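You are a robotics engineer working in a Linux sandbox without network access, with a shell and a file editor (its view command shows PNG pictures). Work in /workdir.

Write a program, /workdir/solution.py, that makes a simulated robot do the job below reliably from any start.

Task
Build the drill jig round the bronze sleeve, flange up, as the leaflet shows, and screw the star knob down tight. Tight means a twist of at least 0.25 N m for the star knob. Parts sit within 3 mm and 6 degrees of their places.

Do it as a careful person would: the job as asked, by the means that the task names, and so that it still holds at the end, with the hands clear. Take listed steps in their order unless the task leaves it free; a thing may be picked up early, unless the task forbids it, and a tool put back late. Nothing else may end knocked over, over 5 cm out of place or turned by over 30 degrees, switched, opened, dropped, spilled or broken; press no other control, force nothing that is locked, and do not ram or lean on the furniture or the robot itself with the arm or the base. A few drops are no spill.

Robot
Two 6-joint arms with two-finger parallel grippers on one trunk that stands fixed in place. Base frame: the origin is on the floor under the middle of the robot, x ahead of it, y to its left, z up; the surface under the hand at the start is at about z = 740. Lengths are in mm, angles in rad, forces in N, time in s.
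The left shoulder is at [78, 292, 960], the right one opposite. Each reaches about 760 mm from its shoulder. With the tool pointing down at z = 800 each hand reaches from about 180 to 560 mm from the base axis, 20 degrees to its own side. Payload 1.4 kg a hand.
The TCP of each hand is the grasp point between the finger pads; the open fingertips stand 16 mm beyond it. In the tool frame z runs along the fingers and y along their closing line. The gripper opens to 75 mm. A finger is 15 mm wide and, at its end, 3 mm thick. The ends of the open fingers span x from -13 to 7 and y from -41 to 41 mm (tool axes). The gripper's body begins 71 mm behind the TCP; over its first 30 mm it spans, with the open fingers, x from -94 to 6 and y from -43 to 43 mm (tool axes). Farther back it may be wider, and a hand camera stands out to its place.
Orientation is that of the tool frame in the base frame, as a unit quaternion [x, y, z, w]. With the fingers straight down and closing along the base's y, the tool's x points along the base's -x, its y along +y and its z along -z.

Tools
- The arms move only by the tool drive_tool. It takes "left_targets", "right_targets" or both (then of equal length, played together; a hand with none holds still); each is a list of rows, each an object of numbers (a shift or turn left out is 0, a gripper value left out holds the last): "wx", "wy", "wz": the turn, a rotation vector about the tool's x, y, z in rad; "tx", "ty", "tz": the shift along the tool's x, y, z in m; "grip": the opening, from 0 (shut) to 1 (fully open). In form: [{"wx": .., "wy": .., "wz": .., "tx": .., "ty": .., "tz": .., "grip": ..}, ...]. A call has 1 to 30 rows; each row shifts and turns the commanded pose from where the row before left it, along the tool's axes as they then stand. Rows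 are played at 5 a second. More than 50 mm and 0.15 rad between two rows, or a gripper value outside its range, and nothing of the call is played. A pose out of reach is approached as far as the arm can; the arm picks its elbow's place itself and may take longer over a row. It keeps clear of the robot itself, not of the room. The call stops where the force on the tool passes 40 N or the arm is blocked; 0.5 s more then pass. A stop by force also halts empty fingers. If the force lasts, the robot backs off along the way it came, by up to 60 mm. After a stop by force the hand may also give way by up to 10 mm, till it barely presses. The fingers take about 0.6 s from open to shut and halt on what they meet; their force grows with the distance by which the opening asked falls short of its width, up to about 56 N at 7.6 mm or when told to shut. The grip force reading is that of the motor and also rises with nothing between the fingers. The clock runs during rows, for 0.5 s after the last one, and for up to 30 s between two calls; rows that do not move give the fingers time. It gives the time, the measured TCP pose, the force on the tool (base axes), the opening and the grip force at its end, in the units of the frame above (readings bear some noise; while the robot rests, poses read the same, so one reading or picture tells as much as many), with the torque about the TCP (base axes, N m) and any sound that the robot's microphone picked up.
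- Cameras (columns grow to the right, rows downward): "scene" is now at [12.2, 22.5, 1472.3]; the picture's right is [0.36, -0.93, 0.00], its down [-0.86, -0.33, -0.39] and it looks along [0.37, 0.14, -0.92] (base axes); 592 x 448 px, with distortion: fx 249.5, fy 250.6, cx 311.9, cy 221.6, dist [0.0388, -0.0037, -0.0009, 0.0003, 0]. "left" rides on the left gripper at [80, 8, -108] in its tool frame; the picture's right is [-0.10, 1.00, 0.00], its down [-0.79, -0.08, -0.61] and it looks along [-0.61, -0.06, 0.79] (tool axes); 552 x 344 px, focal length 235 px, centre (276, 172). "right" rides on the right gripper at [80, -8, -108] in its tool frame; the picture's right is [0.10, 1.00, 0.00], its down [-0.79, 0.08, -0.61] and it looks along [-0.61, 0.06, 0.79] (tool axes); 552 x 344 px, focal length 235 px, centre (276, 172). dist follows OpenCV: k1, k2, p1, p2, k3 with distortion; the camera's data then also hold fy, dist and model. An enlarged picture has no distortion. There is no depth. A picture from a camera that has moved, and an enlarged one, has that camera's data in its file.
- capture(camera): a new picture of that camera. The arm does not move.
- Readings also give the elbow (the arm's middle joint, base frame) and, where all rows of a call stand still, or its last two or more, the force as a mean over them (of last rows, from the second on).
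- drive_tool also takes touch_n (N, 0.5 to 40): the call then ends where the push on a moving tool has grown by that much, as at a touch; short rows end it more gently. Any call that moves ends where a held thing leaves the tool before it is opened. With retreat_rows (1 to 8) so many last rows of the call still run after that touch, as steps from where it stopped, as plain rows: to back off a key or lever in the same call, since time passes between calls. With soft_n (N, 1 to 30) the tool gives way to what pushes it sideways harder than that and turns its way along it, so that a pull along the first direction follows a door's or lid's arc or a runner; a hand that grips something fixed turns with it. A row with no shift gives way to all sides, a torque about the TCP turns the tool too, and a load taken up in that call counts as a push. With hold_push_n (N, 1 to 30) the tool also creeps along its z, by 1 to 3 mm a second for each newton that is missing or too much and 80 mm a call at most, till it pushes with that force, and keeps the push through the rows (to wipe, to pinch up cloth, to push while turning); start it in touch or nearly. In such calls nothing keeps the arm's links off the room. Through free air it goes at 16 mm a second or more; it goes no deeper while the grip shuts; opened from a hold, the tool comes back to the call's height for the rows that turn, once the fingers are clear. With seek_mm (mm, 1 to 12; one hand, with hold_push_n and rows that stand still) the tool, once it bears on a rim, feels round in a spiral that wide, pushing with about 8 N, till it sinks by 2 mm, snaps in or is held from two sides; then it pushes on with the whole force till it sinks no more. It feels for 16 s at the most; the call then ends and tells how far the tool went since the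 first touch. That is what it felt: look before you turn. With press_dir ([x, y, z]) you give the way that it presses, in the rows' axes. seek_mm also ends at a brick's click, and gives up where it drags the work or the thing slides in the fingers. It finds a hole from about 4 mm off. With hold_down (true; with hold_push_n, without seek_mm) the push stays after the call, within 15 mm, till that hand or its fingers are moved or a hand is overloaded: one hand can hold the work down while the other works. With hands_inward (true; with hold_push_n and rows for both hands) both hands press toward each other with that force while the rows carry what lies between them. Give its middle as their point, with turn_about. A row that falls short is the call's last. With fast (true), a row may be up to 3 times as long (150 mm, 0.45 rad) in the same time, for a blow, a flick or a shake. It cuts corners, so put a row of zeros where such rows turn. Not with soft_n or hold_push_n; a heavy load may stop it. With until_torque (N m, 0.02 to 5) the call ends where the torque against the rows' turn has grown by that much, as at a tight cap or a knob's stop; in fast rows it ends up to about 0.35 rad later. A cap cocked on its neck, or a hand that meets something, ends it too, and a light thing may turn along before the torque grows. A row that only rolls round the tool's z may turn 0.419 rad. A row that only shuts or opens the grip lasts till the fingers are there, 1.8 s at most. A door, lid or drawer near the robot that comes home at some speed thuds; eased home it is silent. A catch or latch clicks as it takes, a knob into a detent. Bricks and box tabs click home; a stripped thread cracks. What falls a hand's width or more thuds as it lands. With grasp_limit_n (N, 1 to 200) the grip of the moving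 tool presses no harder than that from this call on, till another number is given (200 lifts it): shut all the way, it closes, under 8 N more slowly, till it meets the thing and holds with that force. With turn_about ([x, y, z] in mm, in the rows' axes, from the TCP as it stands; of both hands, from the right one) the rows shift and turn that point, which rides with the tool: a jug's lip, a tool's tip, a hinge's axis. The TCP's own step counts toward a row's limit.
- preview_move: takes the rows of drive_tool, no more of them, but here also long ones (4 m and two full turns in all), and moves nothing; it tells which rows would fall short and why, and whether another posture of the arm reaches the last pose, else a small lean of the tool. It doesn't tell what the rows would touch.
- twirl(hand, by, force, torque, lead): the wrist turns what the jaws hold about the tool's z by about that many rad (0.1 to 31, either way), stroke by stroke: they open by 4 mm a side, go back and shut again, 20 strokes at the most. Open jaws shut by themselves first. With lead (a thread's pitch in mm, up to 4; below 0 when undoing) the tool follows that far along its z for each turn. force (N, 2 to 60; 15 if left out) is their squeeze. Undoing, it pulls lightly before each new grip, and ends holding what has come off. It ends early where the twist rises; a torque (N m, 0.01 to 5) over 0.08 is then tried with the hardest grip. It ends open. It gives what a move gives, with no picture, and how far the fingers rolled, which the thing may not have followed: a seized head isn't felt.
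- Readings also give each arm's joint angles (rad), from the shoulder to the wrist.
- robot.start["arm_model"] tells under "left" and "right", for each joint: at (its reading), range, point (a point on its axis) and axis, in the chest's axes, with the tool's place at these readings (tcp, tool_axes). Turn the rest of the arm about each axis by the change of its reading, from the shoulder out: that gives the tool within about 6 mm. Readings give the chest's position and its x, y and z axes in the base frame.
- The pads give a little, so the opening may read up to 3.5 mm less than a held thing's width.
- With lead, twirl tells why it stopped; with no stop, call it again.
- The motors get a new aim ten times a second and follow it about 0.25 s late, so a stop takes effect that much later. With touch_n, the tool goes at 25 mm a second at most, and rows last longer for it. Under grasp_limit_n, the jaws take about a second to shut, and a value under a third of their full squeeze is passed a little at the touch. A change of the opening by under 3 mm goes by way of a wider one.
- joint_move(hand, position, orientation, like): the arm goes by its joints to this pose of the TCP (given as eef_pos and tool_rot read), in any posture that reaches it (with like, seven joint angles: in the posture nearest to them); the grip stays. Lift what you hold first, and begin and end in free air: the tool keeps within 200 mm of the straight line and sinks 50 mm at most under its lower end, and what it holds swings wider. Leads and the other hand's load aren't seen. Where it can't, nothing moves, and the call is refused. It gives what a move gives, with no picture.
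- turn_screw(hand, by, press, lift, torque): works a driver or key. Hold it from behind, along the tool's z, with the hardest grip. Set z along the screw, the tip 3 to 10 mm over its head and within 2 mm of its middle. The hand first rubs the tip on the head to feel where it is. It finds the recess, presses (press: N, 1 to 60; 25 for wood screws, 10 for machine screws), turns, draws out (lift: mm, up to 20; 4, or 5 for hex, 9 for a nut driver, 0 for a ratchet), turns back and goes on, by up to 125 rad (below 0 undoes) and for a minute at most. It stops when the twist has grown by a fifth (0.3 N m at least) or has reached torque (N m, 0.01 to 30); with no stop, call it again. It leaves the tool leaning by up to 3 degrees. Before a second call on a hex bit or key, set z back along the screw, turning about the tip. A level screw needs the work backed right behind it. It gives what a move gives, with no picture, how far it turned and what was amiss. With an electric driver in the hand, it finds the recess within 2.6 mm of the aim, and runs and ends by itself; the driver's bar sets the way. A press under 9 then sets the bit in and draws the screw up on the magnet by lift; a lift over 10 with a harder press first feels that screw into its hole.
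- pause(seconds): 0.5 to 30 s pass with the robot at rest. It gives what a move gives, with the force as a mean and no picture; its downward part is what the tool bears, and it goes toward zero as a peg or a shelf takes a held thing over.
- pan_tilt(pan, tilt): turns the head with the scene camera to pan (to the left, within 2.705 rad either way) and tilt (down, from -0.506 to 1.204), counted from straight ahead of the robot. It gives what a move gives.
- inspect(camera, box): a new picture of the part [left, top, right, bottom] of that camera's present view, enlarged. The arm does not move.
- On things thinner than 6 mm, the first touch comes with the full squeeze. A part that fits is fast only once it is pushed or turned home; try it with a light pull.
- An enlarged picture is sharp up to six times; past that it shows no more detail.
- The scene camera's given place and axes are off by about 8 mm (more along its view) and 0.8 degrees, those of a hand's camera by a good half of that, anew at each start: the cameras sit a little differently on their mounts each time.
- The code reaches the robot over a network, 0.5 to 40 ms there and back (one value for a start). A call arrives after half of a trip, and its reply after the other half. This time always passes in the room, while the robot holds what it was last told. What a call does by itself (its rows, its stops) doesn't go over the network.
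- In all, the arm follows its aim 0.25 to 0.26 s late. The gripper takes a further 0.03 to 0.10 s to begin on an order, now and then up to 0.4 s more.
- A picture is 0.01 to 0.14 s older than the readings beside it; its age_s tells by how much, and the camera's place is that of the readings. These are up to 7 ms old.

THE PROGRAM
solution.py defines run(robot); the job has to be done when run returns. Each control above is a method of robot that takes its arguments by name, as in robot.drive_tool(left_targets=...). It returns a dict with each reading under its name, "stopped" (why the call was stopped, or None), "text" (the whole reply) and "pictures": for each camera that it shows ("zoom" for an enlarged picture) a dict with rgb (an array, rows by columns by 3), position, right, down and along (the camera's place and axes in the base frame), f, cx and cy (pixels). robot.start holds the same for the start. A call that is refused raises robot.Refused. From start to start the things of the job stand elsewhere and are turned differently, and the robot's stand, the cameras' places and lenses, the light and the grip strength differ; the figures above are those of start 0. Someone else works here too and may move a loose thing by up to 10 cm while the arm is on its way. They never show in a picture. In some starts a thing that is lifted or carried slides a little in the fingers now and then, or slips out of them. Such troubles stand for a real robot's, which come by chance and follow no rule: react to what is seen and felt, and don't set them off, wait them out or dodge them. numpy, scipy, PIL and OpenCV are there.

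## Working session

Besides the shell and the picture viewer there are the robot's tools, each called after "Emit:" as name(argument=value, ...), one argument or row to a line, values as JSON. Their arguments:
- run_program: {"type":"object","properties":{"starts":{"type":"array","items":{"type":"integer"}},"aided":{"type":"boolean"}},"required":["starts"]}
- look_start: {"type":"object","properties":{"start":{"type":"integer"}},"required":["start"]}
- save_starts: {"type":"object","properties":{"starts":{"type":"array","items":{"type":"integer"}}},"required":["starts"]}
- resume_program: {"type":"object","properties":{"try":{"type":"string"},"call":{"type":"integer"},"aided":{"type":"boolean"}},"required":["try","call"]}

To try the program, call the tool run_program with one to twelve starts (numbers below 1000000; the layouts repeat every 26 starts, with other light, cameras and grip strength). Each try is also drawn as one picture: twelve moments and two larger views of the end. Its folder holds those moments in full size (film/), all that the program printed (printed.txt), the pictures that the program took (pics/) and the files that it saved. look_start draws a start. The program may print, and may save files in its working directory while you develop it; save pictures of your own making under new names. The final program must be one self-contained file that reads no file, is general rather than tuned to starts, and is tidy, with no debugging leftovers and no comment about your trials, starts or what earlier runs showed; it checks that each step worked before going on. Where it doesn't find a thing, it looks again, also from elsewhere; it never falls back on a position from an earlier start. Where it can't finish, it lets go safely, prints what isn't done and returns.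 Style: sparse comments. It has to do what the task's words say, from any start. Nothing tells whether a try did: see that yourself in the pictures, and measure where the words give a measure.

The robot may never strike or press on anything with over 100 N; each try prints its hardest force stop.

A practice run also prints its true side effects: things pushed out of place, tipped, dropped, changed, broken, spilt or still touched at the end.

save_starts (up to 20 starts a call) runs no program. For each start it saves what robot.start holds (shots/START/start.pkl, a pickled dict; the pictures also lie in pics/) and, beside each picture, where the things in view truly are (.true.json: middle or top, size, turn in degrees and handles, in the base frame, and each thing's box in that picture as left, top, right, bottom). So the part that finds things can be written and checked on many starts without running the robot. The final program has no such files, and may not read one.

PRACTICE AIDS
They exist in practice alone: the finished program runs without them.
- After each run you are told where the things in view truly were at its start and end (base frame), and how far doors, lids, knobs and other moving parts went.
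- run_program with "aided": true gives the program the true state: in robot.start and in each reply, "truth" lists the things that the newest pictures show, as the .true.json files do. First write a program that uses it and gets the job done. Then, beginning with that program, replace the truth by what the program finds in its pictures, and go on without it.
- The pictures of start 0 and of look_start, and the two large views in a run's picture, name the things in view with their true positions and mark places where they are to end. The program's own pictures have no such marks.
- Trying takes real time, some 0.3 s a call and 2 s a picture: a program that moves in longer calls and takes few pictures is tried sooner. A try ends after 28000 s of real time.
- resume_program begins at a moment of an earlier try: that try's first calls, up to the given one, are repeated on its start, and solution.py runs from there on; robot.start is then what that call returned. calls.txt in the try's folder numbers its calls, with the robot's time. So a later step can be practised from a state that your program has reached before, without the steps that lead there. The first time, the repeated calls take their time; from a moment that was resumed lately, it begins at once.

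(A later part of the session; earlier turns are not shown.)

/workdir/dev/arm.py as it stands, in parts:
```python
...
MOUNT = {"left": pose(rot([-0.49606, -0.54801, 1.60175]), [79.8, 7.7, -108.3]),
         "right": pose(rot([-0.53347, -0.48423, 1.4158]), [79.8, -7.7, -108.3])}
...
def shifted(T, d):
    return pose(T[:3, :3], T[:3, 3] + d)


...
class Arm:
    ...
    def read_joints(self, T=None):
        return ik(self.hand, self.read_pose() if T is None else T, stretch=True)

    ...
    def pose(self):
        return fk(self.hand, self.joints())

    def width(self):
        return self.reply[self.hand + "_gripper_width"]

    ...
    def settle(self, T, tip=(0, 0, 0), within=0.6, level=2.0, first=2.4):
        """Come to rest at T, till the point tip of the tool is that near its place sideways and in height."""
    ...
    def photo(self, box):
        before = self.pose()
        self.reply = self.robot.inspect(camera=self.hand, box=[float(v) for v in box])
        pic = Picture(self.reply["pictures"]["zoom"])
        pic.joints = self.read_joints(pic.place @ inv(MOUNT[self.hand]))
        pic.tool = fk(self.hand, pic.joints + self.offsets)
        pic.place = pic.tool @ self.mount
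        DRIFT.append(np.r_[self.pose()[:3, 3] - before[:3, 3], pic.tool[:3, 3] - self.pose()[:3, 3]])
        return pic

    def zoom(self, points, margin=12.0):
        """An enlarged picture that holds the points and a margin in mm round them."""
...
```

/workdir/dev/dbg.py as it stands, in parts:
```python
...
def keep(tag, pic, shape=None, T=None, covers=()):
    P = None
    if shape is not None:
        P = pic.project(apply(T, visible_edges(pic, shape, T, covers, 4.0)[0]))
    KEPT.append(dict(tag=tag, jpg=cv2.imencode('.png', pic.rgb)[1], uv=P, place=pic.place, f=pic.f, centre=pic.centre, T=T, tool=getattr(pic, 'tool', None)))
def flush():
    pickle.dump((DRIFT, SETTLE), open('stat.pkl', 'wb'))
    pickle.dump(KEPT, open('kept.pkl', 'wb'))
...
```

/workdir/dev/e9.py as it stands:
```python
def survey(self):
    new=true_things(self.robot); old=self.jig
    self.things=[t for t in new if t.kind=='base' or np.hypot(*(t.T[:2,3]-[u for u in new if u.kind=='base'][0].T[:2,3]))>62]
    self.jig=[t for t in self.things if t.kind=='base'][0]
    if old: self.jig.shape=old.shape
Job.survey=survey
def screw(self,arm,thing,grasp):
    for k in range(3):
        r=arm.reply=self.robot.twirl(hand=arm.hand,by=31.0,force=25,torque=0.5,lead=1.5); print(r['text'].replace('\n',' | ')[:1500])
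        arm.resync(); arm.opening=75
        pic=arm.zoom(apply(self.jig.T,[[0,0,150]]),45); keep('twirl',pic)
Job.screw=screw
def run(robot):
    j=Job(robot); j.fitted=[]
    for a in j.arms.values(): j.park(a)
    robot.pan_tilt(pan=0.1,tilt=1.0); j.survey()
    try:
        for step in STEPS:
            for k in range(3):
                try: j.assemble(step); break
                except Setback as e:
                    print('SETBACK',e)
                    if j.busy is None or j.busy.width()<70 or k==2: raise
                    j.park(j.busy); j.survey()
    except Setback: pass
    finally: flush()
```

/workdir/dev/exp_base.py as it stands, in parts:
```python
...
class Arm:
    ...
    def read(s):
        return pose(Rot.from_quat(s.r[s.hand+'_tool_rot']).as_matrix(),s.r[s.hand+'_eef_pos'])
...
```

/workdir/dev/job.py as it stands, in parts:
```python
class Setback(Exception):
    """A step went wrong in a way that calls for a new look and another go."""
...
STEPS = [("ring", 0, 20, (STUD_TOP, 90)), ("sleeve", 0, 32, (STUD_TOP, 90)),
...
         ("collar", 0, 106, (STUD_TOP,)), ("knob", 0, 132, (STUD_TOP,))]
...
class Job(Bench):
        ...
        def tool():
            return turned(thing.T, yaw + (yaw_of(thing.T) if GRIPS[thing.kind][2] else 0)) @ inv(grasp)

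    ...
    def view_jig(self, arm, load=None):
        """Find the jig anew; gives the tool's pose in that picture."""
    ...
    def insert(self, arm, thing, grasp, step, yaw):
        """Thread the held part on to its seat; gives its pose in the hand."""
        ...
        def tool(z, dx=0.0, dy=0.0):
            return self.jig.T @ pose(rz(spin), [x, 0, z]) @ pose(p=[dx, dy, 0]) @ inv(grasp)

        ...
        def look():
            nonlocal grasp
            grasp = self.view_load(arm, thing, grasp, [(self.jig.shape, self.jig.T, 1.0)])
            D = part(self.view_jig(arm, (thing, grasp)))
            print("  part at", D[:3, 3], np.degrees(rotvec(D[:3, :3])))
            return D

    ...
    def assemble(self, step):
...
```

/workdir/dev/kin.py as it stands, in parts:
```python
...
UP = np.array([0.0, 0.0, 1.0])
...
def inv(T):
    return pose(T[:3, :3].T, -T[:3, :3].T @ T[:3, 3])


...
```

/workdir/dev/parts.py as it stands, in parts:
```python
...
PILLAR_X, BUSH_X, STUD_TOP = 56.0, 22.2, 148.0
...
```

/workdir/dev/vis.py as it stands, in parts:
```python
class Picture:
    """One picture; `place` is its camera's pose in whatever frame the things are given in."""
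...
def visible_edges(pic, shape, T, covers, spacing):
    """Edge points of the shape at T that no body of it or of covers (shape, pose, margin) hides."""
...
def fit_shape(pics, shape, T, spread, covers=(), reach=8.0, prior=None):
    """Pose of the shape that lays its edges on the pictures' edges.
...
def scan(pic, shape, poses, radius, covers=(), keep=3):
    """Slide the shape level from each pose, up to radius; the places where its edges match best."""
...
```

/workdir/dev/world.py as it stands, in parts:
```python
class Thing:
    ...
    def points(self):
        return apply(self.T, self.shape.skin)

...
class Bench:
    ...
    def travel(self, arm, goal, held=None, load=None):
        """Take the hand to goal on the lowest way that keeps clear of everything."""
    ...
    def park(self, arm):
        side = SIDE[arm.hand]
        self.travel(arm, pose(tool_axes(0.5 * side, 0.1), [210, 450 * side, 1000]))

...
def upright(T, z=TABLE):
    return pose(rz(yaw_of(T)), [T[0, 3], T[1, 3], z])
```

```bash
cd /workdir/dev; cat job.py
```

```text
class Setback(Exception):
    """A step went wrong in a way that calls for a new look and another go."""


# Per kind: width between the fingers, height of the fingertips over its foot, turn after which it looks the same.
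GRIPS = {"base": (19, 66, 0), "ring": (42, 2.5, 0), "sleeve": (58, 47, 0), "pillar": (21, 62, 0),
         "plate": (50, 2.5, np.pi), "bush": (16, 13, 0), "collar": (24, 11, 0), "knob": (41, 11, np.pi / 3)}
# The leaflet's steps: kind, place on the base (x, height of its foot), heights where it has to find a hole or pin.
STEPS = [("ring", 0, 20, (STUD_TOP, 90)), ("sleeve", 0, 32, (STUD_TOP, 90)),
         ("pillar", PILLAR_X, 6, (20,)), ("pillar", -PILLAR_X, 6, (20,)),
         ("plate", 0, 94, (STUD_TOP, 107)), ("bush", BUSH_X, 95, (106,)), ("bush", -BUSH_X, 95, (106,)),
         ("collar", 0, 106, (STUD_TOP,)), ("knob", 0, 132, (STUD_TOP,))]
WEIGHTS = {"ring": 1.0, "sleeve": 5.1, "pillar": 2.3, "plate": 6.0, "bush": 0.2, "collar": 0.7, "knob": 0.3}
PINCH = np.array([1.0, 0.0, 7.0])
LEANS = np.radians([10, 0, -13, 20, 28, 36, 44, 50])


def grasp_for(kind, lean):
    """The upright part's pose in the tool frame."""
    R = tool_axes(0, lean)
    drop = -((np.array([[7, 0, 15], [-3.7, 0, 15]]) - PINCH) @ R.T)[:, 2].min()
    return inv(pose(R, (GRIPS[kind][1] + drop) * UP - R @ PINCH))


def turned(T, yaw):
    return pose(rz(yaw), T[:3, 3])


class Job(Bench):
    def __init__(self, robot):
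        super().__init__(robot)
        self.jig = self.busy = None

    def use(self, arm):
        if self.busy not in (None, arm):
            self.park(self.busy)
        self.busy = arm
        if not arm.sightings:
            self.tune(arm)

    def tune(self, arm):
        stand = self.calibrate(arm, self.jig)
        if stand is None:
            raise Setback("the base was not seen")
        self.park(arm)
        self.survey()
        stand[:] = self.jig.T, 4.0, 0.015
        arm.calibrate()

    def strain(self, arm, places, grasp, opening, thing, fine=None):
        """The cost of holding a part at each of these poses, infinite if the arm cannot."""
        tools = [P @ inv(grasp) for P in places]
        joints = [arm.solve(T) for T in tools]
        if any(q is None for q in joints):
            return np.inf
        joints = np.array(joints)
        cost = 5 * max(0, 1.0 - joints[:, 2].min()) + 0.3 * np.abs(joints[:, 5]).max() ** 2 / 2
        cost += 6 * max(0, 0.12 - min((joints - Q_LOW).min(), (Q_HIGH - joints).min()))
        others = self.obstacles(thing, fine)
        room = min(clearance(T, opening, others) for T in tools)
        low = min(apply(T, hand_shape(75).skin[-24:])[:, 2].min() for T in tools) - TABLE
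        own = min(clearance(T, opening, apply(P, thing.shape.skin)) for T, P in zip(tools[:1], places))
        tight = min(clearance(T, opening - 8, fine.points()) for T in tools) if fine else 10
        if min(room - 2, low - 6, own - 1, tight - 1) < 0:
            return np.inf
        if fine:
            eye = apply(inv(fine.T) @ tools[-1], MOUNT[arm.hand][:3, 3])
            cost += 5 * fine.shape.hides(eye, apply(inv(fine.T) @ places[-1], thing.shape.skin[::3]), 1.0).mean()
        return cost + 0.15 * max(0, 20 - room) + 0.3 * max(0, 7 - tight)

    def yaws(self, kind, T):
        period = GRIPS[kind][2]
        return yaw_of(T) + np.arange(0, 6.28, period) if period else np.radians(np.arange(0, 360, 15))

    def best_pick(self, arm, thing, lean, T=None):
        """Cost and yaw of the best way to take a part that stands at T."""
        T = thing.T if T is None else T
        grasp, lift = grasp_for(thing.kind, lean), 22 if thing.kind == "pillar" else 8
        return min((self.strain(arm, [turned(T, yaw), shifted(turned(T, yaw), lift * UP)], grasp, self.gape(thing), thing), yaw)
                   for yaw in self.yaws(thing.kind, T))

    def best_fit(self, arm, thing, lean, step):
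        kind, x, seat, entries = step
        if kind == "knob" and lean:
            return np.inf, 0
        heights = np.linspace(seat, entries[0] + 10, 2 + int((entries[0] - seat) / 40))
        yaws = self.yaws(kind, self.jig.T) if kind == "plate" else np.radians(np.arange(0, 360, 15))
        return min((self.strain(arm, [pose(rz(yaw), apply(self.jig.T, [x, 0, z])) for z in heights],
                                grasp_for(kind, lean), min(GRIPS[kind][0] + 16, 75), thing, self.jig), yaw) for yaw in yaws)

    def gape(self, thing):
        return min(GRIPS[thing.kind][0] + 22, 75)

    def fit_options(self, thing, step):
        """Cost, arm, lean and yaw of each way to put the part on the jig."""
        out = []
        for arm in self.arms.values():
            for lean in LEANS:
                cost, yaw = self.best_fit(arm, thing, lean, step)
                steep = max(0, lean - (0.55 if thing.kind == "pillar" else 0.36))
                if cost < np.inf and steep < (0.4 if thing.kind == "pillar" else 0.15):
                    out.append((cost + abs(lean - 0.15) + 6 * steep + 0.5 * (arm is not self.busy), arm, lean, yaw))
        return out

    def direct(self, thing, options, T=None):
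        plans = [(cost + self.best_pick(arm, thing, lean, T)[0], arm, lean, yaw) for cost, arm, lean, yaw in options]
        return min(plans, key=lambda p: p[0], default=(np.inf,))

    def locate(self, arm, thing, radius):
        """Find a thing within radius of its supposed place with the hand's camera."""
        pic = arm.zoom(thing.points(), 0.8 * radius + 4)
        covers = self.covers(pic, arm, thing)
        T = upright(thing.T, thing.T[2, 3])
        period = GRIPS.get(thing.kind, (0, 0, np.pi))[2] or np.pi * (thing is self.jig)
        turns = (0,) if radius < 10 or not period else np.arange(-0.5, 0.5, 0.25) * period if period < 2 else (-0.12, 0, 0.12)
        lifts = (0,) if radius < 10 else (-8, 0, 8)
        starts = [U for _, U in scan(pic, thing.shape, [T @ pose(rz(a), z * UP) for a in turns for z in lifts], radius, covers)]
        spread = [radius, radius, min(radius / 2, 5), 0.008, 0.008, 0.2 if period else 1e-4]
        fit = max((fit_shape([pic], thing.shape, U, spread, covers, 10) for U in starts + [T]), key=lambda f: f.support)
        keep("locate " + thing.kind, pic, thing.shape, fit.T, covers)
        print("  locate", thing.kind, "%.2f" % fit.support, fit.seen, fit.T[:3, 3], fit.T[:3, 3] - T[:3, 3])
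        if fit.support < 0.5 or fit.seen < 25:
            raise Setback(f"the {thing.kind} is not where it was")
        thing.T, thing.doubt = fit.T, 3.0

    def regard(self, arm, thing, lean, yaw):
        """Bring the open hand near a thing and find it."""
        tool = turned(thing.T, yaw) @ inv(grasp_for(thing.kind, lean))
        back = 50 + (thing.shape.height - GRIPS[thing.kind][1])
        arm.opening = 75
        self.travel(arm, shifted(tool, -back * unit(tool[:3, 2] - UP * 0.5)))
        self.locate(arm, thing, 12 + 2 * thing.doubt)

    def pick(self, arm, thing, lean):
        """Take hold of a standing part; gives its pose in the hand."""
        self.regard(arm, thing, lean, self.best_pick(arm, thing, lean)[1])
        cost, yaw = self.best_pick(arm, thing, lean)
        if cost == np.inf:
            raise Setback(f"the {thing.kind} is out of reach")
        grasp = grasp_for(thing.kind, lean)
        if GRIPS[thing.kind][2]:
            yaw -= yaw_of(thing.T)

        def tool():
            return turned(thing.T, yaw + (yaw_of(thing.T) if GRIPS[thing.kind][2] else 0)) @ inv(grasp)

        over = min(thing.shape.height - GRIPS[thing.kind][1], 42) + 10
        near = shifted(tool(), over * UP)
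        arm.opening = self.gape(thing)
        self.travel(arm, near)
        arm.settle(near, PINCH, 2.0, 4.0)
        self.locate(arm, thing, 6)
        arm.settle(shifted(tool(), 9 * UP), PINCH, 1.5, 3.0, first=1.4)
        arm.settle(tool(), PINCH, 0.9, 1.5, first=1.2)
        for _ in range(3):
            self.locate(arm, thing, 4)
            print("  at grasp", arm.pose()[:3, 3] - tool()[:3, 3])
            if np.linalg.norm(arm.pose()[:3, 3] - tool()[:3, 3]) < 2.0:
                break
            arm.settle(tool(), PINCH, 0.9, 1.5, first=1.2)
        grasp = inv(arm.pose()) @ tool() @ grasp
        grasp[1, 3] = 0
        arm.grip(GRIPS[thing.kind][0] + 5)
        arm.grip(0, grasp_limit_n=200)
        print("  width", arm.width(), arm.reply[arm.hand + "_finger_force"])
        if abs(arm.width() - GRIPS[thing.kind][0] + 1) > 4:
            arm.grip(75)
            arm.straight(near)
            raise Setback(f"the fingers missed the {thing.kind}")
        return grasp

    def check_hold(self, arm, thing):
        if arm.width() < GRIPS[thing.kind][0] - 6:
            raise Setback(f"the {thing.kind} slipped out")

    def view_load(self, arm, thing, grasp, covers=()):
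        """The held part's pose in the hand, as the camera shows it."""
        self.check_hold(arm, thing)
        pic = arm.zoom(apply(arm.pose() @ grasp, thing.shape.skin), 7)
        covers = [(hand_shape(int(round(arm.width())), False), pic.tool, 0.8), *covers]
        spread = [4, 1, 4, 0.012, 0.1, 0.03 if GRIPS[thing.kind][2] else 1e-4]
        T = pic.tool @ grasp
        fit = fit_shape([pic], thing.shape, T, spread, covers, 14)
        if fit.support < 0.65:
            tilts = [nudge(T, np.array([0, 0, z, 0, a, 0]), apply(inv(grasp), PINCH)) for a in (-0.3, -0.15, 0, 0.15, 0.3) for z in (-8, -4, 0, 4)]
            fit = max([fit] + [fit_shape([pic], thing.shape, U, spread, covers, 10) for _, U in scan(pic, thing.shape, tilts, 9, covers, 4)],
                      key=lambda f: f.support)
        keep("load " + thing.kind, pic, thing.shape, fit.T, covers)
        D = inv(T) @ fit.T
        print("  load %.2f" % fit.support, fit.seen, D[:3, 3], np.degrees(rotvec(D[:3, :3])))
        return inv(pic.tool) @ fit.T if fit.support > 0.4 else grasp

    def lift(self, arm, thing, grasp):
        start = arm.pose()
        arm.force_at = apply(grasp, UP * thing.shape.height / 2)
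        arm.ease(shifted(start, 3 * UP), 1.0, force=WEIGHTS[thing.kind] * UP)
        if thing.kind == "pillar":
            arm.ease(shifted(start, 22 * UP), 1.5)
        clear = fk(arm.hand, arm.nearest(shifted(start, 42 * UP)))
        arm.straight(clear, 8)
        self.check_hold(arm, thing)
        arm.settle(clear, PINCH, 3.0, 4.0, first=1.5)
        print("  trim", arm.trim * 1000, arm.reply[arm.hand + "_contact_force"])
        return self.view_load(arm, thing, grasp)

    def view_jig(self, arm, load=None):
        """Find the jig anew; gives the tool's pose in that picture."""
        jig = self.jig
        pic = arm.zoom(jig.points(), 4 + jig.doubt)
        covers = self.covers(pic, arm, jig, *([load[0]] if load else []))
        if load:
            covers.append((load[0].shape, pic.tool @ load[1], 1.0))
        T = upright(jig.T, jig.T[2, 3])
        starts = [T] + [U for _, U in scan(pic, jig.shape, [shifted(T, z * UP) for z in (-5, 0, 5)], 8 + 2 * jig.doubt, covers, 2) if jig.doubt > 2]
        fit = max((fit_shape([pic], jig.shape, U, [6, 6, 4, 0.006, 0.006, 0.04], covers, 8) for U in starts), key=lambda f: f.support)
        keep("jig", pic, jig.shape, fit.T, covers)
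        print("  jig %.2f" % fit.support, fit.seen, fit.T[:3, 3] - jig.T[:3, 3], np.degrees(fit.T[:2, 2]), "sd", np.sqrt(np.diag(fit.cov))[:3])
        if fit.support < 0.4 or fit.seen < 30:
            raise Setback("the jig is not where it was")
        jig.T, jig.doubt = fit.T, 2.0
        return pic.tool

    def insert(self, arm, thing, grasp, step, yaw):
        """Thread the held part on to its seat; gives its pose in the hand."""
        kind, x, seat, entries = step
        weight, spin = WEIGHTS[kind], yaw - yaw_of(self.jig.T)
        if kind == "plate":
            spin = np.pi * np.round(spin / np.pi)

        def tool(z, dx=0.0, dy=0.0):
            return self.jig.T @ pose(rz(spin), [x, 0, z]) @ pose(p=[dx, dy, 0]) @ inv(grasp)

        def part(T=None):
            return pose(rz(-spin)) @ pose(p=[-x, 0, 0]) @ inv(self.jig.T) @ (arm.pose() if T is None else T) @ grasp

        def look():
            nonlocal grasp
            grasp = self.view_load(arm, thing, grasp, [(self.jig.shape, self.jig.T, 1.0)])
            D = part(self.view_jig(arm, (thing, grasp)))
            print("  part at", D[:3, 3], np.degrees(rotvec(D[:3, :3])))
            return D

        self.jig.doubt = max(self.jig.doubt, 4.0)
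        self.travel(arm, tool(entries[0] + 20), thing, (thing.shape, grasp))
        arm.settle(tool(entries[0] + 20), grasp[:3, 3], 3.0, 4.0)
        look()
        for entry in entries:
            loose = entry == STUD_TOP and kind in ("ring", "sleeve")
            for attempt, (dx, dy) in enumerate([(0, 0), (0, 0), (1.5, 0), (-1.5, 0), (0, 1.5), (0, -1.5), (3, 0), (-3, 0)]):
                if part()[2, 3] > entry + 25:
                    arm.ease(tool(entry + 10), 4.0, force=weight * UP)
                for _ in range(4):
                    arm.settle(tool(entry + 4, dx, dy), grasp[:3, 3], first=1.3)
                    D = look()
                    if np.hypot(D[0, 3] - dx, D[1, 3] - dy) < (2.0 if loose else 0.9) and np.linalg.norm(rotvec(D[:3, :3])) < 0.017:
                        break
                arm.settle(tool(entry - 1, dx, dy), grasp[:3, 3], 1.5 if loose else 0.8, 2.5, first=1.2)
                arm.ease(tool(entry - 4, dx, dy), 0.7, force=(weight - 3 - min(attempt, 2) * 1.5) * UP)
                self.check_hold(arm, thing)
                print("  pushed", attempt, part()[:3, 3] - entry * UP, arm.reply[arm.hand + "_contact_force"])
                if kind == "knob" or part()[2, 3] < entry - 4:
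                    break
                look()
                arm.ease(tool(entry + 6), force=weight * UP)
            else:
                raise Setback(f"the {kind} does not go in")
        if kind == "knob":
            look()
            return grasp
        arm.ease(tool(seat + 4), 3.0, force=weight * UP)
        for push in (2, 7, 14):
            arm.ease(tool(seat - 2), 1.5, 1.2 + push / 20, force=-push * UP)
            D = look()
            if D[2, 3] < seat + 1.5:
                return grasp
        raise Setback(f"the {kind} sticks")

    def release(self, arm, thing):
        here = arm.pose()
        arm.play([arm.nearest(here)] * 5, force=np.zeros(3))
        arm.grip(min(GRIPS[thing.kind][0] + 9, 75))
        arm.ease(shifted(here, 20 * UP), 4.0)

    def leave_jig(self, arm):
        here = fk(arm.hand, arm.aim)
        arm.straight(shifted(here, max(self.jig.T[2, 3] + STUD_TOP + 35 - here[2, 3], 20) * UP), 10)
        arm.grip(75)

    def assemble(self, step):
        kind, x, seat, entries = step
        loose = [t for t in self.things if t.kind == kind]
        options = self.fit_options(loose[0], step)
        if not options:
            raise Setback("no arm reaches the jig")
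        (cost, *plan), thing = min(((self.direct(t, options), t) for t in loose), key=lambda p: p[0][0])
        if cost == np.inf:
            raise Setback("needs a ferry")
        arm, lean, yaw = plan
        print(kind, arm.hand, "cost %.1f" % cost, np.degrees([lean, yaw]), "t", arm.reply["clock"])
        if not arm.sightings:
            self.use(arm)
            return self.assemble(step)
        self.use(arm)
        grasp = self.lift(arm, thing, self.pick(arm, thing, lean))
        grasp = self.insert(arm, thing, grasp, step, yaw)
        if kind == "knob":
            return self.screw(arm, thing, grasp)
        self.release(arm, thing)
        self.leave_jig(arm)
        self.things.remove(thing)
        self.fitted.append(step)
        self.jig.shape = Shape(120).add(self.jig.shape, (0, 0, 0)).add(thing.shape, (x, 0, seat))
        self.view_jig(arm)
```

```bash
cd /workdir; ls runs | tail -30; cat dev/kv.py dev/tools.py dev/mont.py; cat shots/0/pics/000_scene.true.json | head -80; tail -150 runs/018_start0/printed.txt | cut -c1-170
```

```text
008_start0
008_start1
008_start3
009_start0
009_start3
010_start0
010_start3
011_start1
011_start10
011_start11
011_start12
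011_start2
011_start3
011_start4
011_start5
011_start6
011_start7
011_start8
011_start9
012_start0
012_start3
013_start0
013_start3
014_start0
015_start0
016_start0
017_start3
017_start5
018_start0
019_start0
"""kv.py RUN pattern|indices... : montage of kept pictures with fitted edges"""
import sys,pickle,glob,cv2,numpy as np,re
from mont import mont
from PIL import Image,ImageDraw
run=sorted(glob.glob('/workdir/runs/'+sys.argv[1]+'*'))[-1] if not sys.argv[1].endswith('$') else '/workdir/runs/'+sys.argv[1][:-1]
K=pickle.load(open(run+'/kept.pkl','rb'))
if len(sys.argv)==2: print(' '.join('%d:%s'%(i,k['tag'].replace(' ','_')) for i,k in enumerate(K))); sys.exit()
cols,scale=int(sys.argv[2]),float(sys.argv[3]); ims=[]
for a in sys.argv[4:]:
    raw=a.endswith('r'); a=a.rstrip('r'); k=K[int(a)]; im=cv2.imdecode(k['jpg'],1)
    im=(255*np.clip(im/max(np.percentile(im,99),1),0,1)**.7).astype('u1'); im=cv2.resize(im,None,fx=scale,fy=scale,interpolation=cv2.INTER_AREA if scale<1 else cv2.INTER_CUBIC)
    if k['uv'] is not None and not raw:
        for u,v in k['uv']*scale:
            if 0<=u<im.shape[1] and 0<=v<im.shape[0]: im[int(v),int(u)]=(0,255,0)
    cv2.putText(im,a+' '+k['tag'],(16,14),0,.45,(255,255,0),1); ims.append(im)
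mont(ims,'/workdir/pics/a.png',cols)
import pickle,glob,json,os
from mont import mont
np.set_printoptions(precision=2,suppress=True,linewidth=200)
def overlay(pic,items,scale=2,crop=None,gamma=0.7):
    im=cv2.resize((255*(pic.rgb/255.)**gamma).astype('u1'),None,fx=scale,fy=scale,interpolation=cv2.INTER_CUBIC)
    for k,it in enumerate(items):
        sh,T=it[:2]; cov=it[2] if len(it)>2 else ()
        P,t,w=visible_edges(pic,sh,T,cov,4.0)
        for u,v in pic.project(apply(T,P))*scale:
            if 0<=u<im.shape[1] and 0<=v<im.shape[0]: im[int(v-.5):int(v-.5)+1+(scale>1.5),int(u-.5):int(u-.5)+1+(scale>1.5)]=[(0,255,0),(255,0,255),(0,255,255),(255,255,0)][k%4]
    return im
def lastrun(k=-1): return sorted(glob.glob('/workdir/runs/*'))[k]
def tpose(t): return pose(rz(np.radians(t['yaw'])),[t['centre'][0],t['centre'][1],t['foot_top_z'][0]])
import sys,glob
from PIL import Image,ImageDraw
def mont(fs,out,cols=3,scale=1.0):
    ims=[Image.open(f).convert('RGB') if isinstance(f,str) else Image.fromarray(f) for f in fs]
    ims=[i.resize((int(i.width*scale),int(i.height*scale)),Image.LANCZOS) if scale!=1 else i for i in ims]
    w=max(i.width for i in ims);h=max(i.height for i in ims)
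    W=Image.new('RGB',(w*min(cols,len(ims)),h*((len(ims)+cols-1)//cols)))
    for k,i in enumerate(ims):
        W.paste(i,((k%cols)*w,(k//cols)*h))
        ImageDraw.Draw(W).text(((k%cols)*w+3,(k//cols)*h+3),fs[k].split('/')[-1][:-4] if isinstance(fs[k],str) else str(k),fill=(255,255,0))
    W.save(out)
if __name__=='__main__':
    mont(sys.argv[3:],'/workdir/pics/a.png',int(sys.argv[1]),float(sys.argv[2]))
{"time_s": 0.0, "things": [{"name": "jig base", "centre": [319.0, 145.0, 814.0], "size": [160.0, 90.0, 148.0], "yaw": -171.0, "tilt": 0, "foot_top_z": [740.0, 888.0], "box": [289, 184, 327, 235]}, {"name": "rest ring", "centre": [464.0, 63.0, 746.0], "size": [42.0, 42.0, 12.0], "yaw": 159.0, "tilt": 0, "foot_top_z": [740.0, 752.0], "box": [341, 174, 354, 186]}, {"name": "bronze sleeve", "centre": [504.0, 238.0, 771.0], "size": [58.0, 58.0, 62.0], "yaw": -69.0, "tilt": 0, "foot_top_z": [740.0, 802.0], "box": [295, 137, 306, 154]}, {"name": "guide pillar", "centre": [529.0, -174.0, 796.0], "size": [21.0, 21.0, 101.0], "yaw": -92.0, "tilt": 0, "foot_top_z": [746.0, 847.0], "box": [423, 166, 440, 186]}, {"name": "drill bush", "centre": [327.0, -195.0, 752.0], "size": [17.0, 17.0, 24.0], "yaw": -138.0, "tilt": 0, "foot_top_z": [740.0, 764.0], "box": [415, 240, 423, 246]}, {"name": "guide pillar", "centre": [526.0, -230.0, 796.0], "size": [21.0, 21.0, 101.0], "yaw": -92.0, "tilt": 0, "foot_top_z": [746.0, 847.0], "box": [440, 173, 461, 193]}, {"name": "drill bush", "centre": [402.0, 7.0, 752.0], "size": [17.0, 17.0, 24.0], "yaw": 160.0, "tilt": 0, "foot_top_z": [740.0, 764.0], "box": [356, 196, 362, 204]}, {"name": "bush plate", "centre": [433.0, 356.0, 746.0], "size": [144.0, 50.0, 12.0], "yaw": -41.0, "tilt": 0, "foot_top_z": [740.0, 752.0], "box": [245, 148, 284, 176]},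 {"name": "clamping collar", "centre": [368.0, -50.0, 753.0], "size": [24.0, 24.0, 26.0], "yaw": -83.0, "tilt": 0, "foot_top_z": [740.0, 766.0], "box": [369, 210, 378, 221]}, {"name": "star knob", "centre": [600.0, -243.0, 753.0], "size": [46.0, 41.0, 26.0], "yaw": 175.0, "tilt": 0, "foot_top_z": [740.0, 766.0], "box": [444, 165, 460, 179]}, {"name": "pillar holder", "centre": [525.0, -258.0, 750.0], "size": [212.0, 50.0, 20.0], "yaw": -92.0, "tilt": 0, "foot_top_z": [740.0, 760.0], "box": [415, 175, 489, 213]}]}  part at [ 1.7  -0.02 16.59] [ 0.23  0.3  -0.65]
  load 0.68 87 [ 0.65 -0.05  0.05] [-0.04 -0.59 -0.  ]
  jig 0.69 551 [ 1.37 -0.95  0.47] [ 0.06 -0.08] sd [0.11 0.06 0.09]
  part at [ 0.63  2.1  23.37] [ 0.06 -0.53  0.25]
  load 0.71 90 [ 0.12 -0.09 -0.01] [-0.06 -0.01 -0.  ]
  jig 0.68 532 [-0.28  0.85 -0.07] [-0.01 -0.16] sd [0.11 0.07 0.09]
  part at [ 2.59 -0.06 24.76] [0.14 0.01 0.07]
  load 0.70 100 [ 0.47 -0.   -0.02] [-0.01 -0.31  0.  ]
  jig 0.69 530 [ 0.13 -0.56 -0.3 ] [ 0.05 -0.15] sd [0.11 0.06 0.09]
  part at [ 1.71  0.32 24.83] [ 0.02 -0.36  0.03]
  pushed 2 [ 3.25  0.48 -2.91] [0.3, 0.2, -1.9]
  load 0.71 93 [-1.59  0.12  0.09] [ 0.09  0.97 -0.  ]
  jig 0.69 547 [-0.4  -0.08 -0.15] [ 0.04 -0.04] sd [0.11 0.06 0.08]
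  part at [ 1.8  0.2 17.3] [ 0.47  0.43 -0.3 ]
  load 0.69 94 [ 0.48 -0.04  0.16] [-0.01 -0.61 -0.  ]
  jig 0.68 573 [ 0.13 -0.02  0.17] [ 0.02 -0.  ] sd [0.11 0.06 0.09]
  part at [-1.36 -0.5  23.36] [-0.02 -0.63  0.18]
  pushed 3 [ 1.71  3.17 -0.62] [1.0, 0.8, -0.6]
  load 0.74 61 [-0.53  0.04 -0.23] [0.   0.85 0.  ]
  jig 0.71 559 [-0.13  0.3  -0.32] [ 0.07 -0.01] sd [0.12 0.06 0.08]
  part at [ 1.12  3.38 19.71] [ 0.52 -0.24  0.01]
  load 0.75 71 [ 0.21 -0.09  0.12] [-0.04 -0.4   0.  ]
  jig 0.70 535 [-0.38  0.15  0.26] [ 0.03 -0.07] sd [0.11 0.06 0.09]
  part at [ 0.94  1.77 25.31] [ 0.01 -0.51 -0.01]
  load 0.73 70 [-0.75  0.07 -0.04] [0.04 0.54 0.  ]
  jig 0.69 555 [ 0.11 -0.11  0.24] [ 0.07 -0.04] sd [0.11 0.06 0.09]
  part at [-1.18  1.8  22.56] [-0.08  0.56  0.01]
  load 0.74 72 [ 0.5  -0.05 -0.15] [-0.04 -0.07 -0.  ]
  jig 0.70 538 [-0.01  0.62  0.1 ] [ 0.04 -0.11] sd [0.11 0.06 0.09]
  part at [ 0.47  1.64 25.51] [-0.06 -0.11  0.09]
  pushed 4 [ 0.84  0.35 -4.57] [-2.7, -6.3, -3.5]
  load 0.67 77 [-0.09  0.38  0.33] [ 0.23 -0.31  0.  ]
  jig 0.68 572 [-0.15 -0.42 -0.63] [-0.07  0.05] sd [0.13 0.05 0.08]
  part at [1.54 0.62 6.06] [ 0.49 -0.79 -0.35]
  jig 0.68 387 [ 1.37  0.07 -1.24] [0.03 0.02] sd [0.33 0.11 0.41]
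plate left cost 1.7 [10.    8.75] t 275.5
  locate plate 0.82 391 [431.34 359.84 741.08] [-1.66  3.84  1.08]
  locate plate 0.83 462 [430.94 360.45 741.33] [-0.4   0.61  0.25]
  at grasp [-0.72 -0.03 -1.16]
  width 49.6 56.0
  trim [ -1.61 -13.65  -7.81   4.24  -4.23  -2.51] [2.4, 0.2, -2.3]
  load 0.80 435 [-2.14 -0.01 -0.51] [ 0.25 -0.16 -0.09]
  load 0.81 437 [-0.07  0.03  0.07] [ 0.2  -0.04  0.04]
  jig 0.55 76 [6.22 7.5  1.01] [ 0.17 -0.32] sd [0.33 0.38 1.02]
  part at [ -7.78  -6.01 167.8 ] [ 0.03 -0.6  -0.72]
  load 0.81 437 [-0.03  0.04  0.04] [0.14 0.05 0.01]
  jig 0.54 67 [-0.74  0.13 -0.17] [-0.04  0.11] sd [0.33 0.46 0.93]
  part at [  1.97  -2.77 151.9 ] [0.58 0.19 0.1 ]
  load 0.81 437 [0.01 0.01 0.02] [ 0.05 -0.01  0.  ]
  jig 0.49 73 [0.02 0.13 0.79] [-0.09  0.13] sd [0.35 0.47 0.93]
  part at [  0.59  -0.57 151.69] [0.12 0.08 0.32]
  pushed 0 [ 1.24 -0.97 -0.13] [0.4, 0.1, 3.0]
  load 0.82 437 [-0.02  0.01  0.04] [ 0.03  0.02 -0.01]
  jig 0.49 68 [ 0.26 -0.56 -0.73] [-0.05 -0.01] sd [0.35 0.45 0.92]
  part at [  2.06  -0.89 148.55] [-0.58 -0.59  0.53]
  load 0.81 437 [ 0.02 -0.01 -0.04] [-0.03 -0.03  0.01]
  jig 0.67 54 [-2.49 -0.24  1.15] [-0.09  0.07] sd [0.38 0.73 1.13]
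  part at [  4.16  -0.69 151.71] [ 0.05 -0.05  0.25]
  load 0.81 437 [-0.02 -0.   -0.02] [-0.01  0.    0.  ]
  jig 0.82 61 [-1.33 -0.7  -1.02] [0.03 0.12] sd [0.34 0.41 0.84]
  part at [  1.84   0.06 153.13] [-0.04 -0.18  0.  ]
  load 0.81 437 [0.02 0.   0.03] [ 0.04 -0.01 -0.  ]
  jig 0.86 67 [-0.17  0.05  0.01] [0.01 0.2 ] sd [0.32 0.35 0.78]
  part at [  1.56  -1.05 153.35] [-0.02 -0.13 -0.16]
  load 0.82 437 [-0.01 -0.   -0.03] [-0.01  0.01 -0.01]
  jig 0.86 73 [ 0.44 -0.04  0.01] [-0.04  0.21] sd [0.3  0.32 0.76]
  part at [  0.76  -1.29 153.34] [-0.19 -0.02 -0.35]
  pushed 1 [ 1.45 -0.87  0.19] [-0.3, -0.3, 6.0]
  load 0.81 438 [-0.07  0.02  0.13] [-0.04  0.1  -0.04]
  jig 0.85 63 [-0.3   0.46 -0.72] [0.07 0.08] sd [0.34 0.38 0.79]
  part at [  2.49  -1.39 149.12] [-0.71 -0.72 -0.08]
  load 0.81 437 [ 0.07 -0.02 -0.14] [ 0.02 -0.1   0.04]
  jig 0.85 63 [-0.03 -0.41  0.73] [0.02 0.13] sd [0.33 0.39 0.79]
  part at [  2.73  -0.62 150.06] [ 0.15 -0.09 -0.09]
  load 0.81 437 [0.01 0.01 0.03] [ 0.02 -0.01  0.  ]
  jig 0.85 67 [0.11 0.39 0.26] [-0.04  0.21] sd [0.31 0.37 0.77]
  part at [  2.35  -0.49 150.74] [ 0.19  0.12 -0.1 ]
  load 0.81 437 [-0.   -0.    0.01] [ 0.02 -0.   -0.  ]
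  jig 0.85 64 [ 0.05 -0.22 -0.24] [0.01 0.13] sd [0.33 0.39 0.8 ]
  part at [  2.07  -0.54 152.54] [ 0.02 -0.08  0.31]
  pushed 2 [ 2.3  -1.26  0.22] [-0.4, 0.1, 3.7]
  load 0.81 438 [-0.07  0.05  0.14] [ 0.01  0.11 -0.05]
  jig 0.87 64 [-0.07  0.11 -0.52] [0.04 0.06] sd [0.33 0.4  0.82]
  part at [  3.22  -1.61 148.95] [-0.53 -0.52  0.13]
  load 0.82 437 [ 0.07 -0.08 -0.19] [-0.02 -0.09  0.03]
  jig 0.86 75 [0.37 0.35 0.27] [-0.06  0.19] sd [0.29 0.31 0.75]
  part at [ -0.71  -1.04 151.41] [ 0.03 -0.04 -0.3 ]
  load 0.82 437 [ 0.01 -0.    0.  ] [-0.01 -0.01  0.01]
  jig 0.85 75 [0.26 0.7  0.22] [-0.07  0.13] sd [0.3  0.32 0.77]
  part at [ -0.74  -1.25 151.73] [-0.27  0.06 -0.14]
  load 0.82 437 [0.   0.04 0.04] [ 0.02 -0.    0.01]
  jig 0.85 72 [-0.16 -0.02 -0.13] [-0.06  0.12] sd [0.29 0.32 0.78]
  part at [ -0.95  -0.39 152.13] [-0.13  0.15  0.07]
  pushed 3 [ -1.52   0.49 -10.57] [0.1, 0.0, -2.4]
  load 0.86 383 [-0.08 -0.    0.01] [-0.11  0.13  0.  ]
  jig 0.81 163 [-0.34 -0.25  1.13] [-0.34  0.16] sd [0.21 0.08 0.34]
  part at [  0.75   0.09 110.22] [0.14 0.67 0.36]
  pushed 0 [-0.08  0.52 -8.74] [-1.6, 0.1, -1.8]
  load 0.88 289 [-0.04  0.01 -0.1 ] [ 0.01  0.12 -0.02]
  jig 0.82 164 [-0.15 -0.35 -0.52] [-0.21  0.18] sd [0.29 0.08 0.25]
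  part at [ 0.73  0.05 93.82] [-0.04 -0.1  -0.16]
  jig 0.76 620 [ 0.29 -0.81  0.06] [-0.14  0.23] sd [0.17 0.05 0.19]
bush left cost 1.2 [20. 15.] t 765.3
  locate bush 0.75 198 [403.69   7.95 741.16] [1.69 0.95 1.16]
  locate bush 0.72 450 [402.34   8.71 743.44] [-1.35  0.76  2.28]
  at grasp [ 0.06 -0.33  0.11]
  width 15.0 55.8
  trim [ 3.13 -9.67 -4.22  2.55  5.19  3.37] [1.8, -0.7, 0.5]
  load 0.73 345 [-1.46 -0.29 -0.5 ] [-0.68 -0.94  0.  ]
  load 0.67 350 [-0.67 -0.04  0.39] [-0.22  0.35  0.  ]
  jig 0.81 446 [ 0.19  0.29 -0.47] [-0.15  0.15] sd [0.21 0.06 0.18]
  part at [ -0.49  -1.83 128.47] [-0.63  0.21 -0.2 ]
  load 0.74 350 [-0.22  0.08  0.16] [0.18 0.02 0.  ]
  jig 0.79 419 [-0.6  -0.52 -0.18] [-0.07  0.18] sd [0.24 0.06 0.18]
  part at [  0.9   -0.38 109.96] [ 0.14 -0.15  0.01]
  load 0.73 350 [ 0.06  0.01 -0.04] [ 0.07 -0.04  0.  ]
  jig 0.79 426 [ 0.15  0.45 -0.08] [-0.05  0.2 ] sd [0.24 0.06 0.18]
  part at [  0.41  -0.68 109.53] [ 0.21 -0.18  0.1 ]
  pushed 0 [ -1.71   0.37 -10.3 ] [-4.2, 2.0, -0.4]
  load 0.76 291 [-0.26 -0.08  0.26] [-0.25 -0.16 -0.  ]
  jig 0.78 392 [ 0.22  0.74 -0.24] [-0.01 -0.09] sd [0.24 0.07 0.18]
  part at [-1.02 -0.39 95.74] [-0.7  -0.19 -1.04]
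  jig 0.80 688 [ 0.5  -0.84  0.59] [-0.16  0.12] sd [0.18 0.04 0.16]
bush left cost 1.5 [20.  0.] t 826.1
  locate bush 0.76 199 [ 327.33 -198.71  745.93] [ 0.33 -3.71  5.93]
  locate bush 0.71 447 [ 329.28 -197.08  748.76] [1.94 1.63 2.84]
  at grasp [ 0.13  2.21 -2.51]
  width 14.7 56.1
  trim [ -0.43  -9.12 -11.09   8.84  -0.04  -3.43] [-1.5, 2.8, -1.9]
  load 0.71 358 [-4.69 -0.35 -5.7 ] [-0.93 -0.91 -0.07]
  load 0.75 344 [-0.64 -0.08  0.39] [-0.29  0.35  0.  ]
  jig 0.70 554 [-0.25  0.86  0.04] [-0.13  0.17] sd [0.16 0.06 0.16]
  part at [  1.43  -3.52 128.67] [-0.4  -0.07 -0.14]
  load 0.79 197 [-0.33  0.14  0.39] [ 0.49 -0.51  0.  ]
  jig 0.72 506 [-0.17  0.06 -0.13] [-0.13  0.12] sd [0.16 0.05 0.15]
  part at [  1.4   -0.62 110.48] [ 0.41 -0.63  0.12]
  load 0.78 212 [-0.31 -0.02  0.21] [-0.02  0.16  0.  ]
  jig 0.72 512 [0.5  0.53 0.04] [-0.17  0.08] sd [0.15 0.05 0.15]
  part at [  0.27  -0.43 109.59] [-0.13  0.24  0.07]
  pushed 0 [ -1.1    1.47 -10.17] [-2.8, 1.0, 0.0]
  load 0.84 145 [-0.06 -0.06  0.06] [-0.15  0.03 -0.  ]
  jig 0.72 601 [-0.35  0.02 -0.58] [-0.05  0.04] sd [0.13 0.05 0.11]
  part at [ 0.39  0.37 96.06] [-0.37 -0.21 -0.28]
  load 0.83 144 [-0.02  0.05  0.  ] [ 0.11  0.04 -0.  ]
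  jig 0.72 603 [-0.19  0.1  -0.28] [-0.03  0.01] sd [0.13 0.05 0.11]
  part at [ 0.44  0.29 96.05] [-0.24 -0.52 -0.21]
  load 0.83 145 [-0.36 -0.    0.18] [-0.02  0.42 -0.  ]
  jig 0.73 603 [ 0.68 -0.01 -0.5 ] [0. 0.] sd [0.13 0.05 0.11]
  part at [ 0.18  0.19 96.13] [-0.21  0.15 -0.47]
SETBACK the bush sticks
```

View /workdir/start0/pics/000_scene.png

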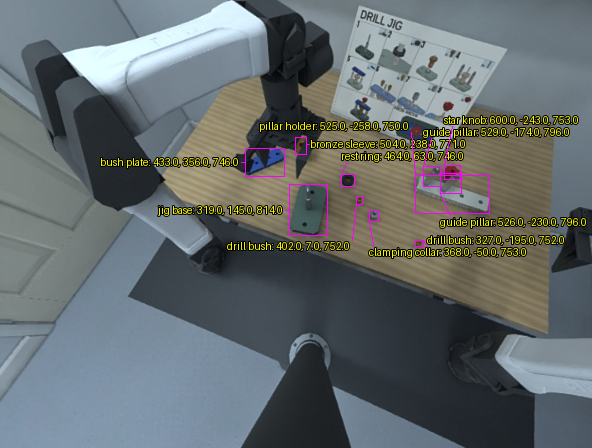

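```bash
cd /workdir/dev; python3 - <<'E'
import re
s=open('arm.py').read()
s=s.replace('''        before = self.pose()
        self.reply = self.robot.inspect(camera=self.hand, box=[float(v) for v in box])
        pic = Picture(self.reply["pictures"]["zoom"])
        pic.joints = self.read_joints(pic.place @ inv(MOUNT[self.hand]))
''','''        before = self.pose()
        pic = Picture(self.robot.inspect(camera=self.hand, box=[float(v) for v in box])["pictures"]["zoom"])
        pic.joints = self.read_joints(pic.place @ inv(MOUNT[self.hand]))
''')
open('arm.py','w').write(s)
s=open('job.py').read()
s=s.replace('"plate": 6.0','"plate": 2.2')
open('job.py','w').write(s)
E
./build.sh kin.py vis.py parts.py arm.py world.py job.py dbg.py e9.py
```

```text
(no output)
```

Emit:
run_program(
  starts=[0],
  aided=true,
)

```text
start 0: the program ran to its end; ended at 567 s after 289 calls; force stops 0; side effects: jig plate is still touched; picture: runs/020_start0/film.png
truly, at the start (base frame, mm): jig base middle [319.0, 145.0, 814.0], turned -171.0 degrees; rest ring middle [464.0, 63.0, 746.0], turned 159.0 degrees; bronze sleeve middle [504.0, 238.0, 771.0], turned -69.0 degrees; guide pillar middle [529.0, -174.0, 796.0], turned -92.0 degrees; drill bush middle [327.0, -195.0, 752.0], turned -138.0 degrees; guide pillar middle [526.0, -230.0, 796.0], turned -92.0 degrees; drill bush middle [402.0, 7.0, 752.0], turned 160.0 degrees; bush plate middle [433.0, 356.0, 746.0], turned -41.0 degrees; clamping collar middle [368.0, -50.0, 753.0], turned -83.0 degrees; star knob middle [600.0, -243.0, 753.0], turned 175.0 degrees; pillar holder middle [525.0, -258.0, 750.0], turned -92.0 degrees
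truly, at the end (base frame, mm): jig base middle [319.0, 145.0, 814.0], turned -171.0 degrees; rest ring middle [319.0, 145.0, 766.0], turned -97.0 degrees; bronze sleeve middle [319.0, 145.0, 803.0], turned -99.0 degrees; guide pillar middle [263.0, 136.0, 796.0], turned -78.0 degrees; drill bush middle [327.0, -195.0, 752.0], turned -138.0 degrees; guide pillar middle [374.0, 153.0, 796.0], turned 12.0 degrees; drill bush middle [402.0, 7.0, 752.0], turned 160.0 degrees; bush plate middle [332.0, 144.0, 906.0], turned 10.0 degrees; clamping collar middle [368.0, -50.0, 753.0], turned -83.0 degrees; star knob middle [600.0, -243.0, 753.0], turned 175.0 degrees; pillar holder middle [524.0, -259.0, 750.0], turned -92.0 degrees
[0.08 0.11 0.13]
  part at [ 0.18  0.29 24.23] [-0.14  0.01  0.14]
  pushed 0 [ -0.06   0.22 -10.02] [-1.1, -2.0, -1.9]
  load 0.77 196 [-0.77 -0.05  0.06] [-0.04  0.37  0.  ]
  jig 0.71 706 [ 0.12 -1.19 -1.45] [ 0.08 -0.07] sd [0.1  0.12 0.13]
  part at [0.29 0.4  5.14] [ 0.1   0.09 -0.17]
  jig 0.71 966 [-0.66  1.5   1.4 ] [ 0.05 -0.41] sd [0.05 0.08 0.13]
pillar right cost 1.2 [ 36. 105.] t 398.2
  locate pillar 0.74 160 [ 520.8  -239.43  743.08] [-5.2  -9.43 -2.92]
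  locate pillar 0.70 231 [ 519.35 -238.63  743.51] [-1.45  0.8   0.43]
  locate pillar 0.68 230 [ 520.05 -238.32  743.04] [ 0.7   0.32 -0.47]
  at grasp [-1.19 -0.43  0.32]
  width 20.1 56.3
  trim [-6.09 -7.39 -4.4   1.78 -4.39 -3.89] [0.3, 0.2, -4.3]
  load 0.69 235 [ 0.48  0.3  -0.49] [0.07 1.65 0.  ]
  load 0.75 240 [ 0.14  0.05 -0.09] [0.03 0.53 0.  ]
  jig 0.75 854 [ 0.76 -0.14 -0.98] [-0.09 -0.53] sd [0.09 0.13 0.1 ]
  part at [ 0.7  -0.91 42.19] [ 0.16  0.43 -0.22]
  load 0.72 239 [-0.27 -0.09  0.01] [-0.07  0.23 -0.  ]
  jig 0.75 824 [ 0.05 -0.68  0.09] [-0.05 -0.54] sd [0.09 0.12 0.09]
  part at [ 1.44  0.32 23.66] [0.01 0.28 0.05]
  load 0.72 235 [ 0.43 -0.02  0.01] [-0.02 -0.43 -0.  ]
  jig 0.74 833 [0.41 0.01 0.02] [-0.11 -0.57] sd [0.09 0.13 0.09]
  part at [ 2.99 -0.7  25.96] [-0.32 -0.8   0.16]
  load 0.72 240 [-0.3  -0.08 -0.11] [-0.05  0.25 -0.  ]
  jig 0.74 826 [-0.18 -0.03 -0.24] [-0.03 -0.56] sd [0.09 0.12 0.1 ]
  part at [-0.3  -0.07 23.3 ] [-0.29  0.22  0.15]
  pushed 0 [-0.46  0.4  -8.69] [1.1, 1.9, -0.7]
  load 0.72 178 [-4.64 -0.28 -0.87] [-0.24  4.61 -0.  ]
  jig 0.72 740 [-0.79 -1.17 -1.13] [-0.02 -0.37] sd [0.11 0.13 0.1 ]
  part at [-3.21 -0.13  4.28] [0.06 4.46 0.02]
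  jig 0.70 1010 [1.97 0.73 1.05] [-0.2  -0.36] sd [0.06 0.11 0.09]
plate left cost 1.7 [10.    9.07] t 265.3
  locate plate 0.81 387 [431.24 359.84 740.8 ] [-1.76  3.84  0.8 ]
  locate plate 0.82 446 [430.73 360.85 741.15] [-0.51  1.01  0.36]
  locate plate 0.82 462 [430.74 361.26 741.2 ] [0.   0.41 0.05]
  at grasp [-0.6  -0.1  -0.25]
  width 49.9 56.3
  trim [ 6.67 -8.25 -3.31  3.64  2.63  9.94] [0.5, 0.0, -3.0]
  load 0.80 434 [-1.35 -0.02 -0.02] [ 0.32 -0.27 -0.08]
  load 0.81 436 [-0.1   0.06  0.17] [ 0.25  0.02 -0.02]
  jig 0.56 77 [11.61  7.2   9.  ] [ 0.06 -0.04] sd [0.51 0.44 1.11]
  part at [-11.1   -7.67 161.94] [ 0.36 -0.29 -0.74]
  load 0.80 437 [ 0.   -0.03 -0.06] [ 0.08 -0.02  0.04]
  jig 0.25 76 [-0.5  -0.05  2.35] [0.   0.03] sd [0.43 0.56 1.14]
SETBACK the jig is not where it was
```

```bash
cd /workdir/dev; python3 - <<'E'
s=open('job.py').read()
old=s[s.index('    def view_jig(self'):s.index('    def insert(self')]
new='''    def view_jig(self, arm, load=None):
        """Find the jig anew; gives the tool's pose in that picture."""
        jig = self.jig
        pic = arm.zoom(jig.points(), 4 + jig.doubt)
        covers = self.covers(pic, arm, jig, *([load[0]] if load else []))
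        if load:
            covers.append((load[0].shape, pic.tool @ load[1], 1.0))
        T = upright(jig.T, jig.T[2, 3])
        if jig.doubt <= 2 and len(visible_edges(pic, jig.shape, T, covers, 4.0)[0]) < 150:
            return pic.tool
        starts = [T] + [U for _, U in scan(pic, jig.shape, [shifted(T, z * UP) for z in (-5, 0, 5)], 8 + 2 * jig.doubt, covers, 2) if jig.doubt > 2]
        spread = [6, 6, 4, 0.006, 0.006, 0.04] if jig.doubt > 2 else [2, 2, 2, 0.006, 0.006, 0.02]
        fit = max((fit_shape([pic], jig.shape, U, spread, covers, 8) for U in starts), key=lambda f: f.support)
        keep("jig", pic, jig.shape, fit.T, covers)
        print("  jig %.2f" % fit.support, fit.seen, fit.T[:3, 3] - jig.T[:3, 3], np.degrees(fit.T[:2, 2]), "sd", np.sqrt(np.diag(fit.cov))[:3])
        if fit.support < 0.4 or fit.seen < 30:
            raise Setback("the jig is not where it was")
        jig.T, jig.doubt = fit.T, 2.0
        return pic.tool

'''
s=s.replace(old,new)
s=s.replace('''        self.travel(arm, tool(entries[0] + 20), thing, (thing.shape, grasp))
        arm.settle(tool(entries[0] + 20), grasp[:3, 3], 3.0, 4.0)
        look()
        for entry in entries:
            loose = entry == STUD_TOP and kind in ("ring", "sleeve")
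            for attempt, (dx, dy) in enumerate([(0, 0), (0, 0), (1.5, 0), (-1.5, 0), (0, 1.5), (0, -1.5), (3, 0), (-3, 0)]):
''','''        aside = 0
        if kind == "plate":
            aside = max((-42, 42), key=lambda dy: -abs(np.linalg.norm(tool(0, 0, dy)[:2, 3] - arm.shoulder) - 330))
        self.travel(arm, tool(entries[0] + 20, 0, aside), thing, (thing.shape, grasp))
        arm.settle(tool(entries[0] + 20, 0, aside), grasp[:3, 3], 3.0, 4.0)
        look()
        for entry in entries:
            loose = entry == STUD_TOP and kind in ("ring", "sleeve")
            for attempt, (dx, dy) in enumerate([(0, 0), (0, 0), (1.5, 0), (-1.5, 0), (0, 1.5), (0, -1.5), (3, 0), (-3, 0)]):
                if aside and entry == STUD_TOP:
                    for dy_ in (aside * 0.7, aside * 0.7):
                        arm.settle(tool(entry + 9, 0, dy_), grasp[:3, 3], 1.5, first=1.3)
                        look()
''')
open('job.py','w').write(s)

s=open('dbg.py').read()
s+='''
def checkpoint(job, tag):
    r = job.robot.pause(seconds=0.5)
    rob = job.robot; job.robot = None
    for a in job.arms.values(): a.robot = None; a.reply = {k: v for k, v in r.items() if k not in ('pictures',)}
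    pickle.dump(job, open('state_%.1f.pkl' % r['clock'], 'wb'))
    print('CHECKPOINT', tag, r['clock'])
    job.robot = rob
    for a in job.arms.values(): a.robot = rob
def restore(robot):
    import glob
    if robot.start['clock'] < 1: return None
    f = sorted(glob.glob('/workdir/runs/*/state_%.1f.pkl' % robot.start['clock']))[-1]
    job = pickle.load(open(f, 'rb')); job.robot = robot
    for a in job.arms.values(): a.robot = robot
    return job
'''
open('dbg.py','w').write(s)
s=open('e9.py').read()
s=s[:s.index('def run(robot)')]+'''def run(robot):
    j=restore(robot)
    if j is None:
        j=Job(robot); j.fitted=[]
        for a in j.arms.values(): j.park(a)
        robot.pan_tilt(pan=0.1,tilt=1.0); j.survey()
    try:
        for step in STEPS[len(j.fitted):]:
            checkpoint(j,step)
            for k in range(3):
                try: j.assemble(step); break
                except Setback as e:
                    print('SETBACK',e)
                    if j.busy is None or j.busy.width()<70 or k==2: raise
                    j.park(j.busy); j.survey()
    except Setback: pass
    finally: flush()
'''
open('e9.py','w').write(s)
E
./build.sh kin.py vis.py parts.py arm.py world.py job.py dbg.py e9.py
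```

```text
(no output)
```

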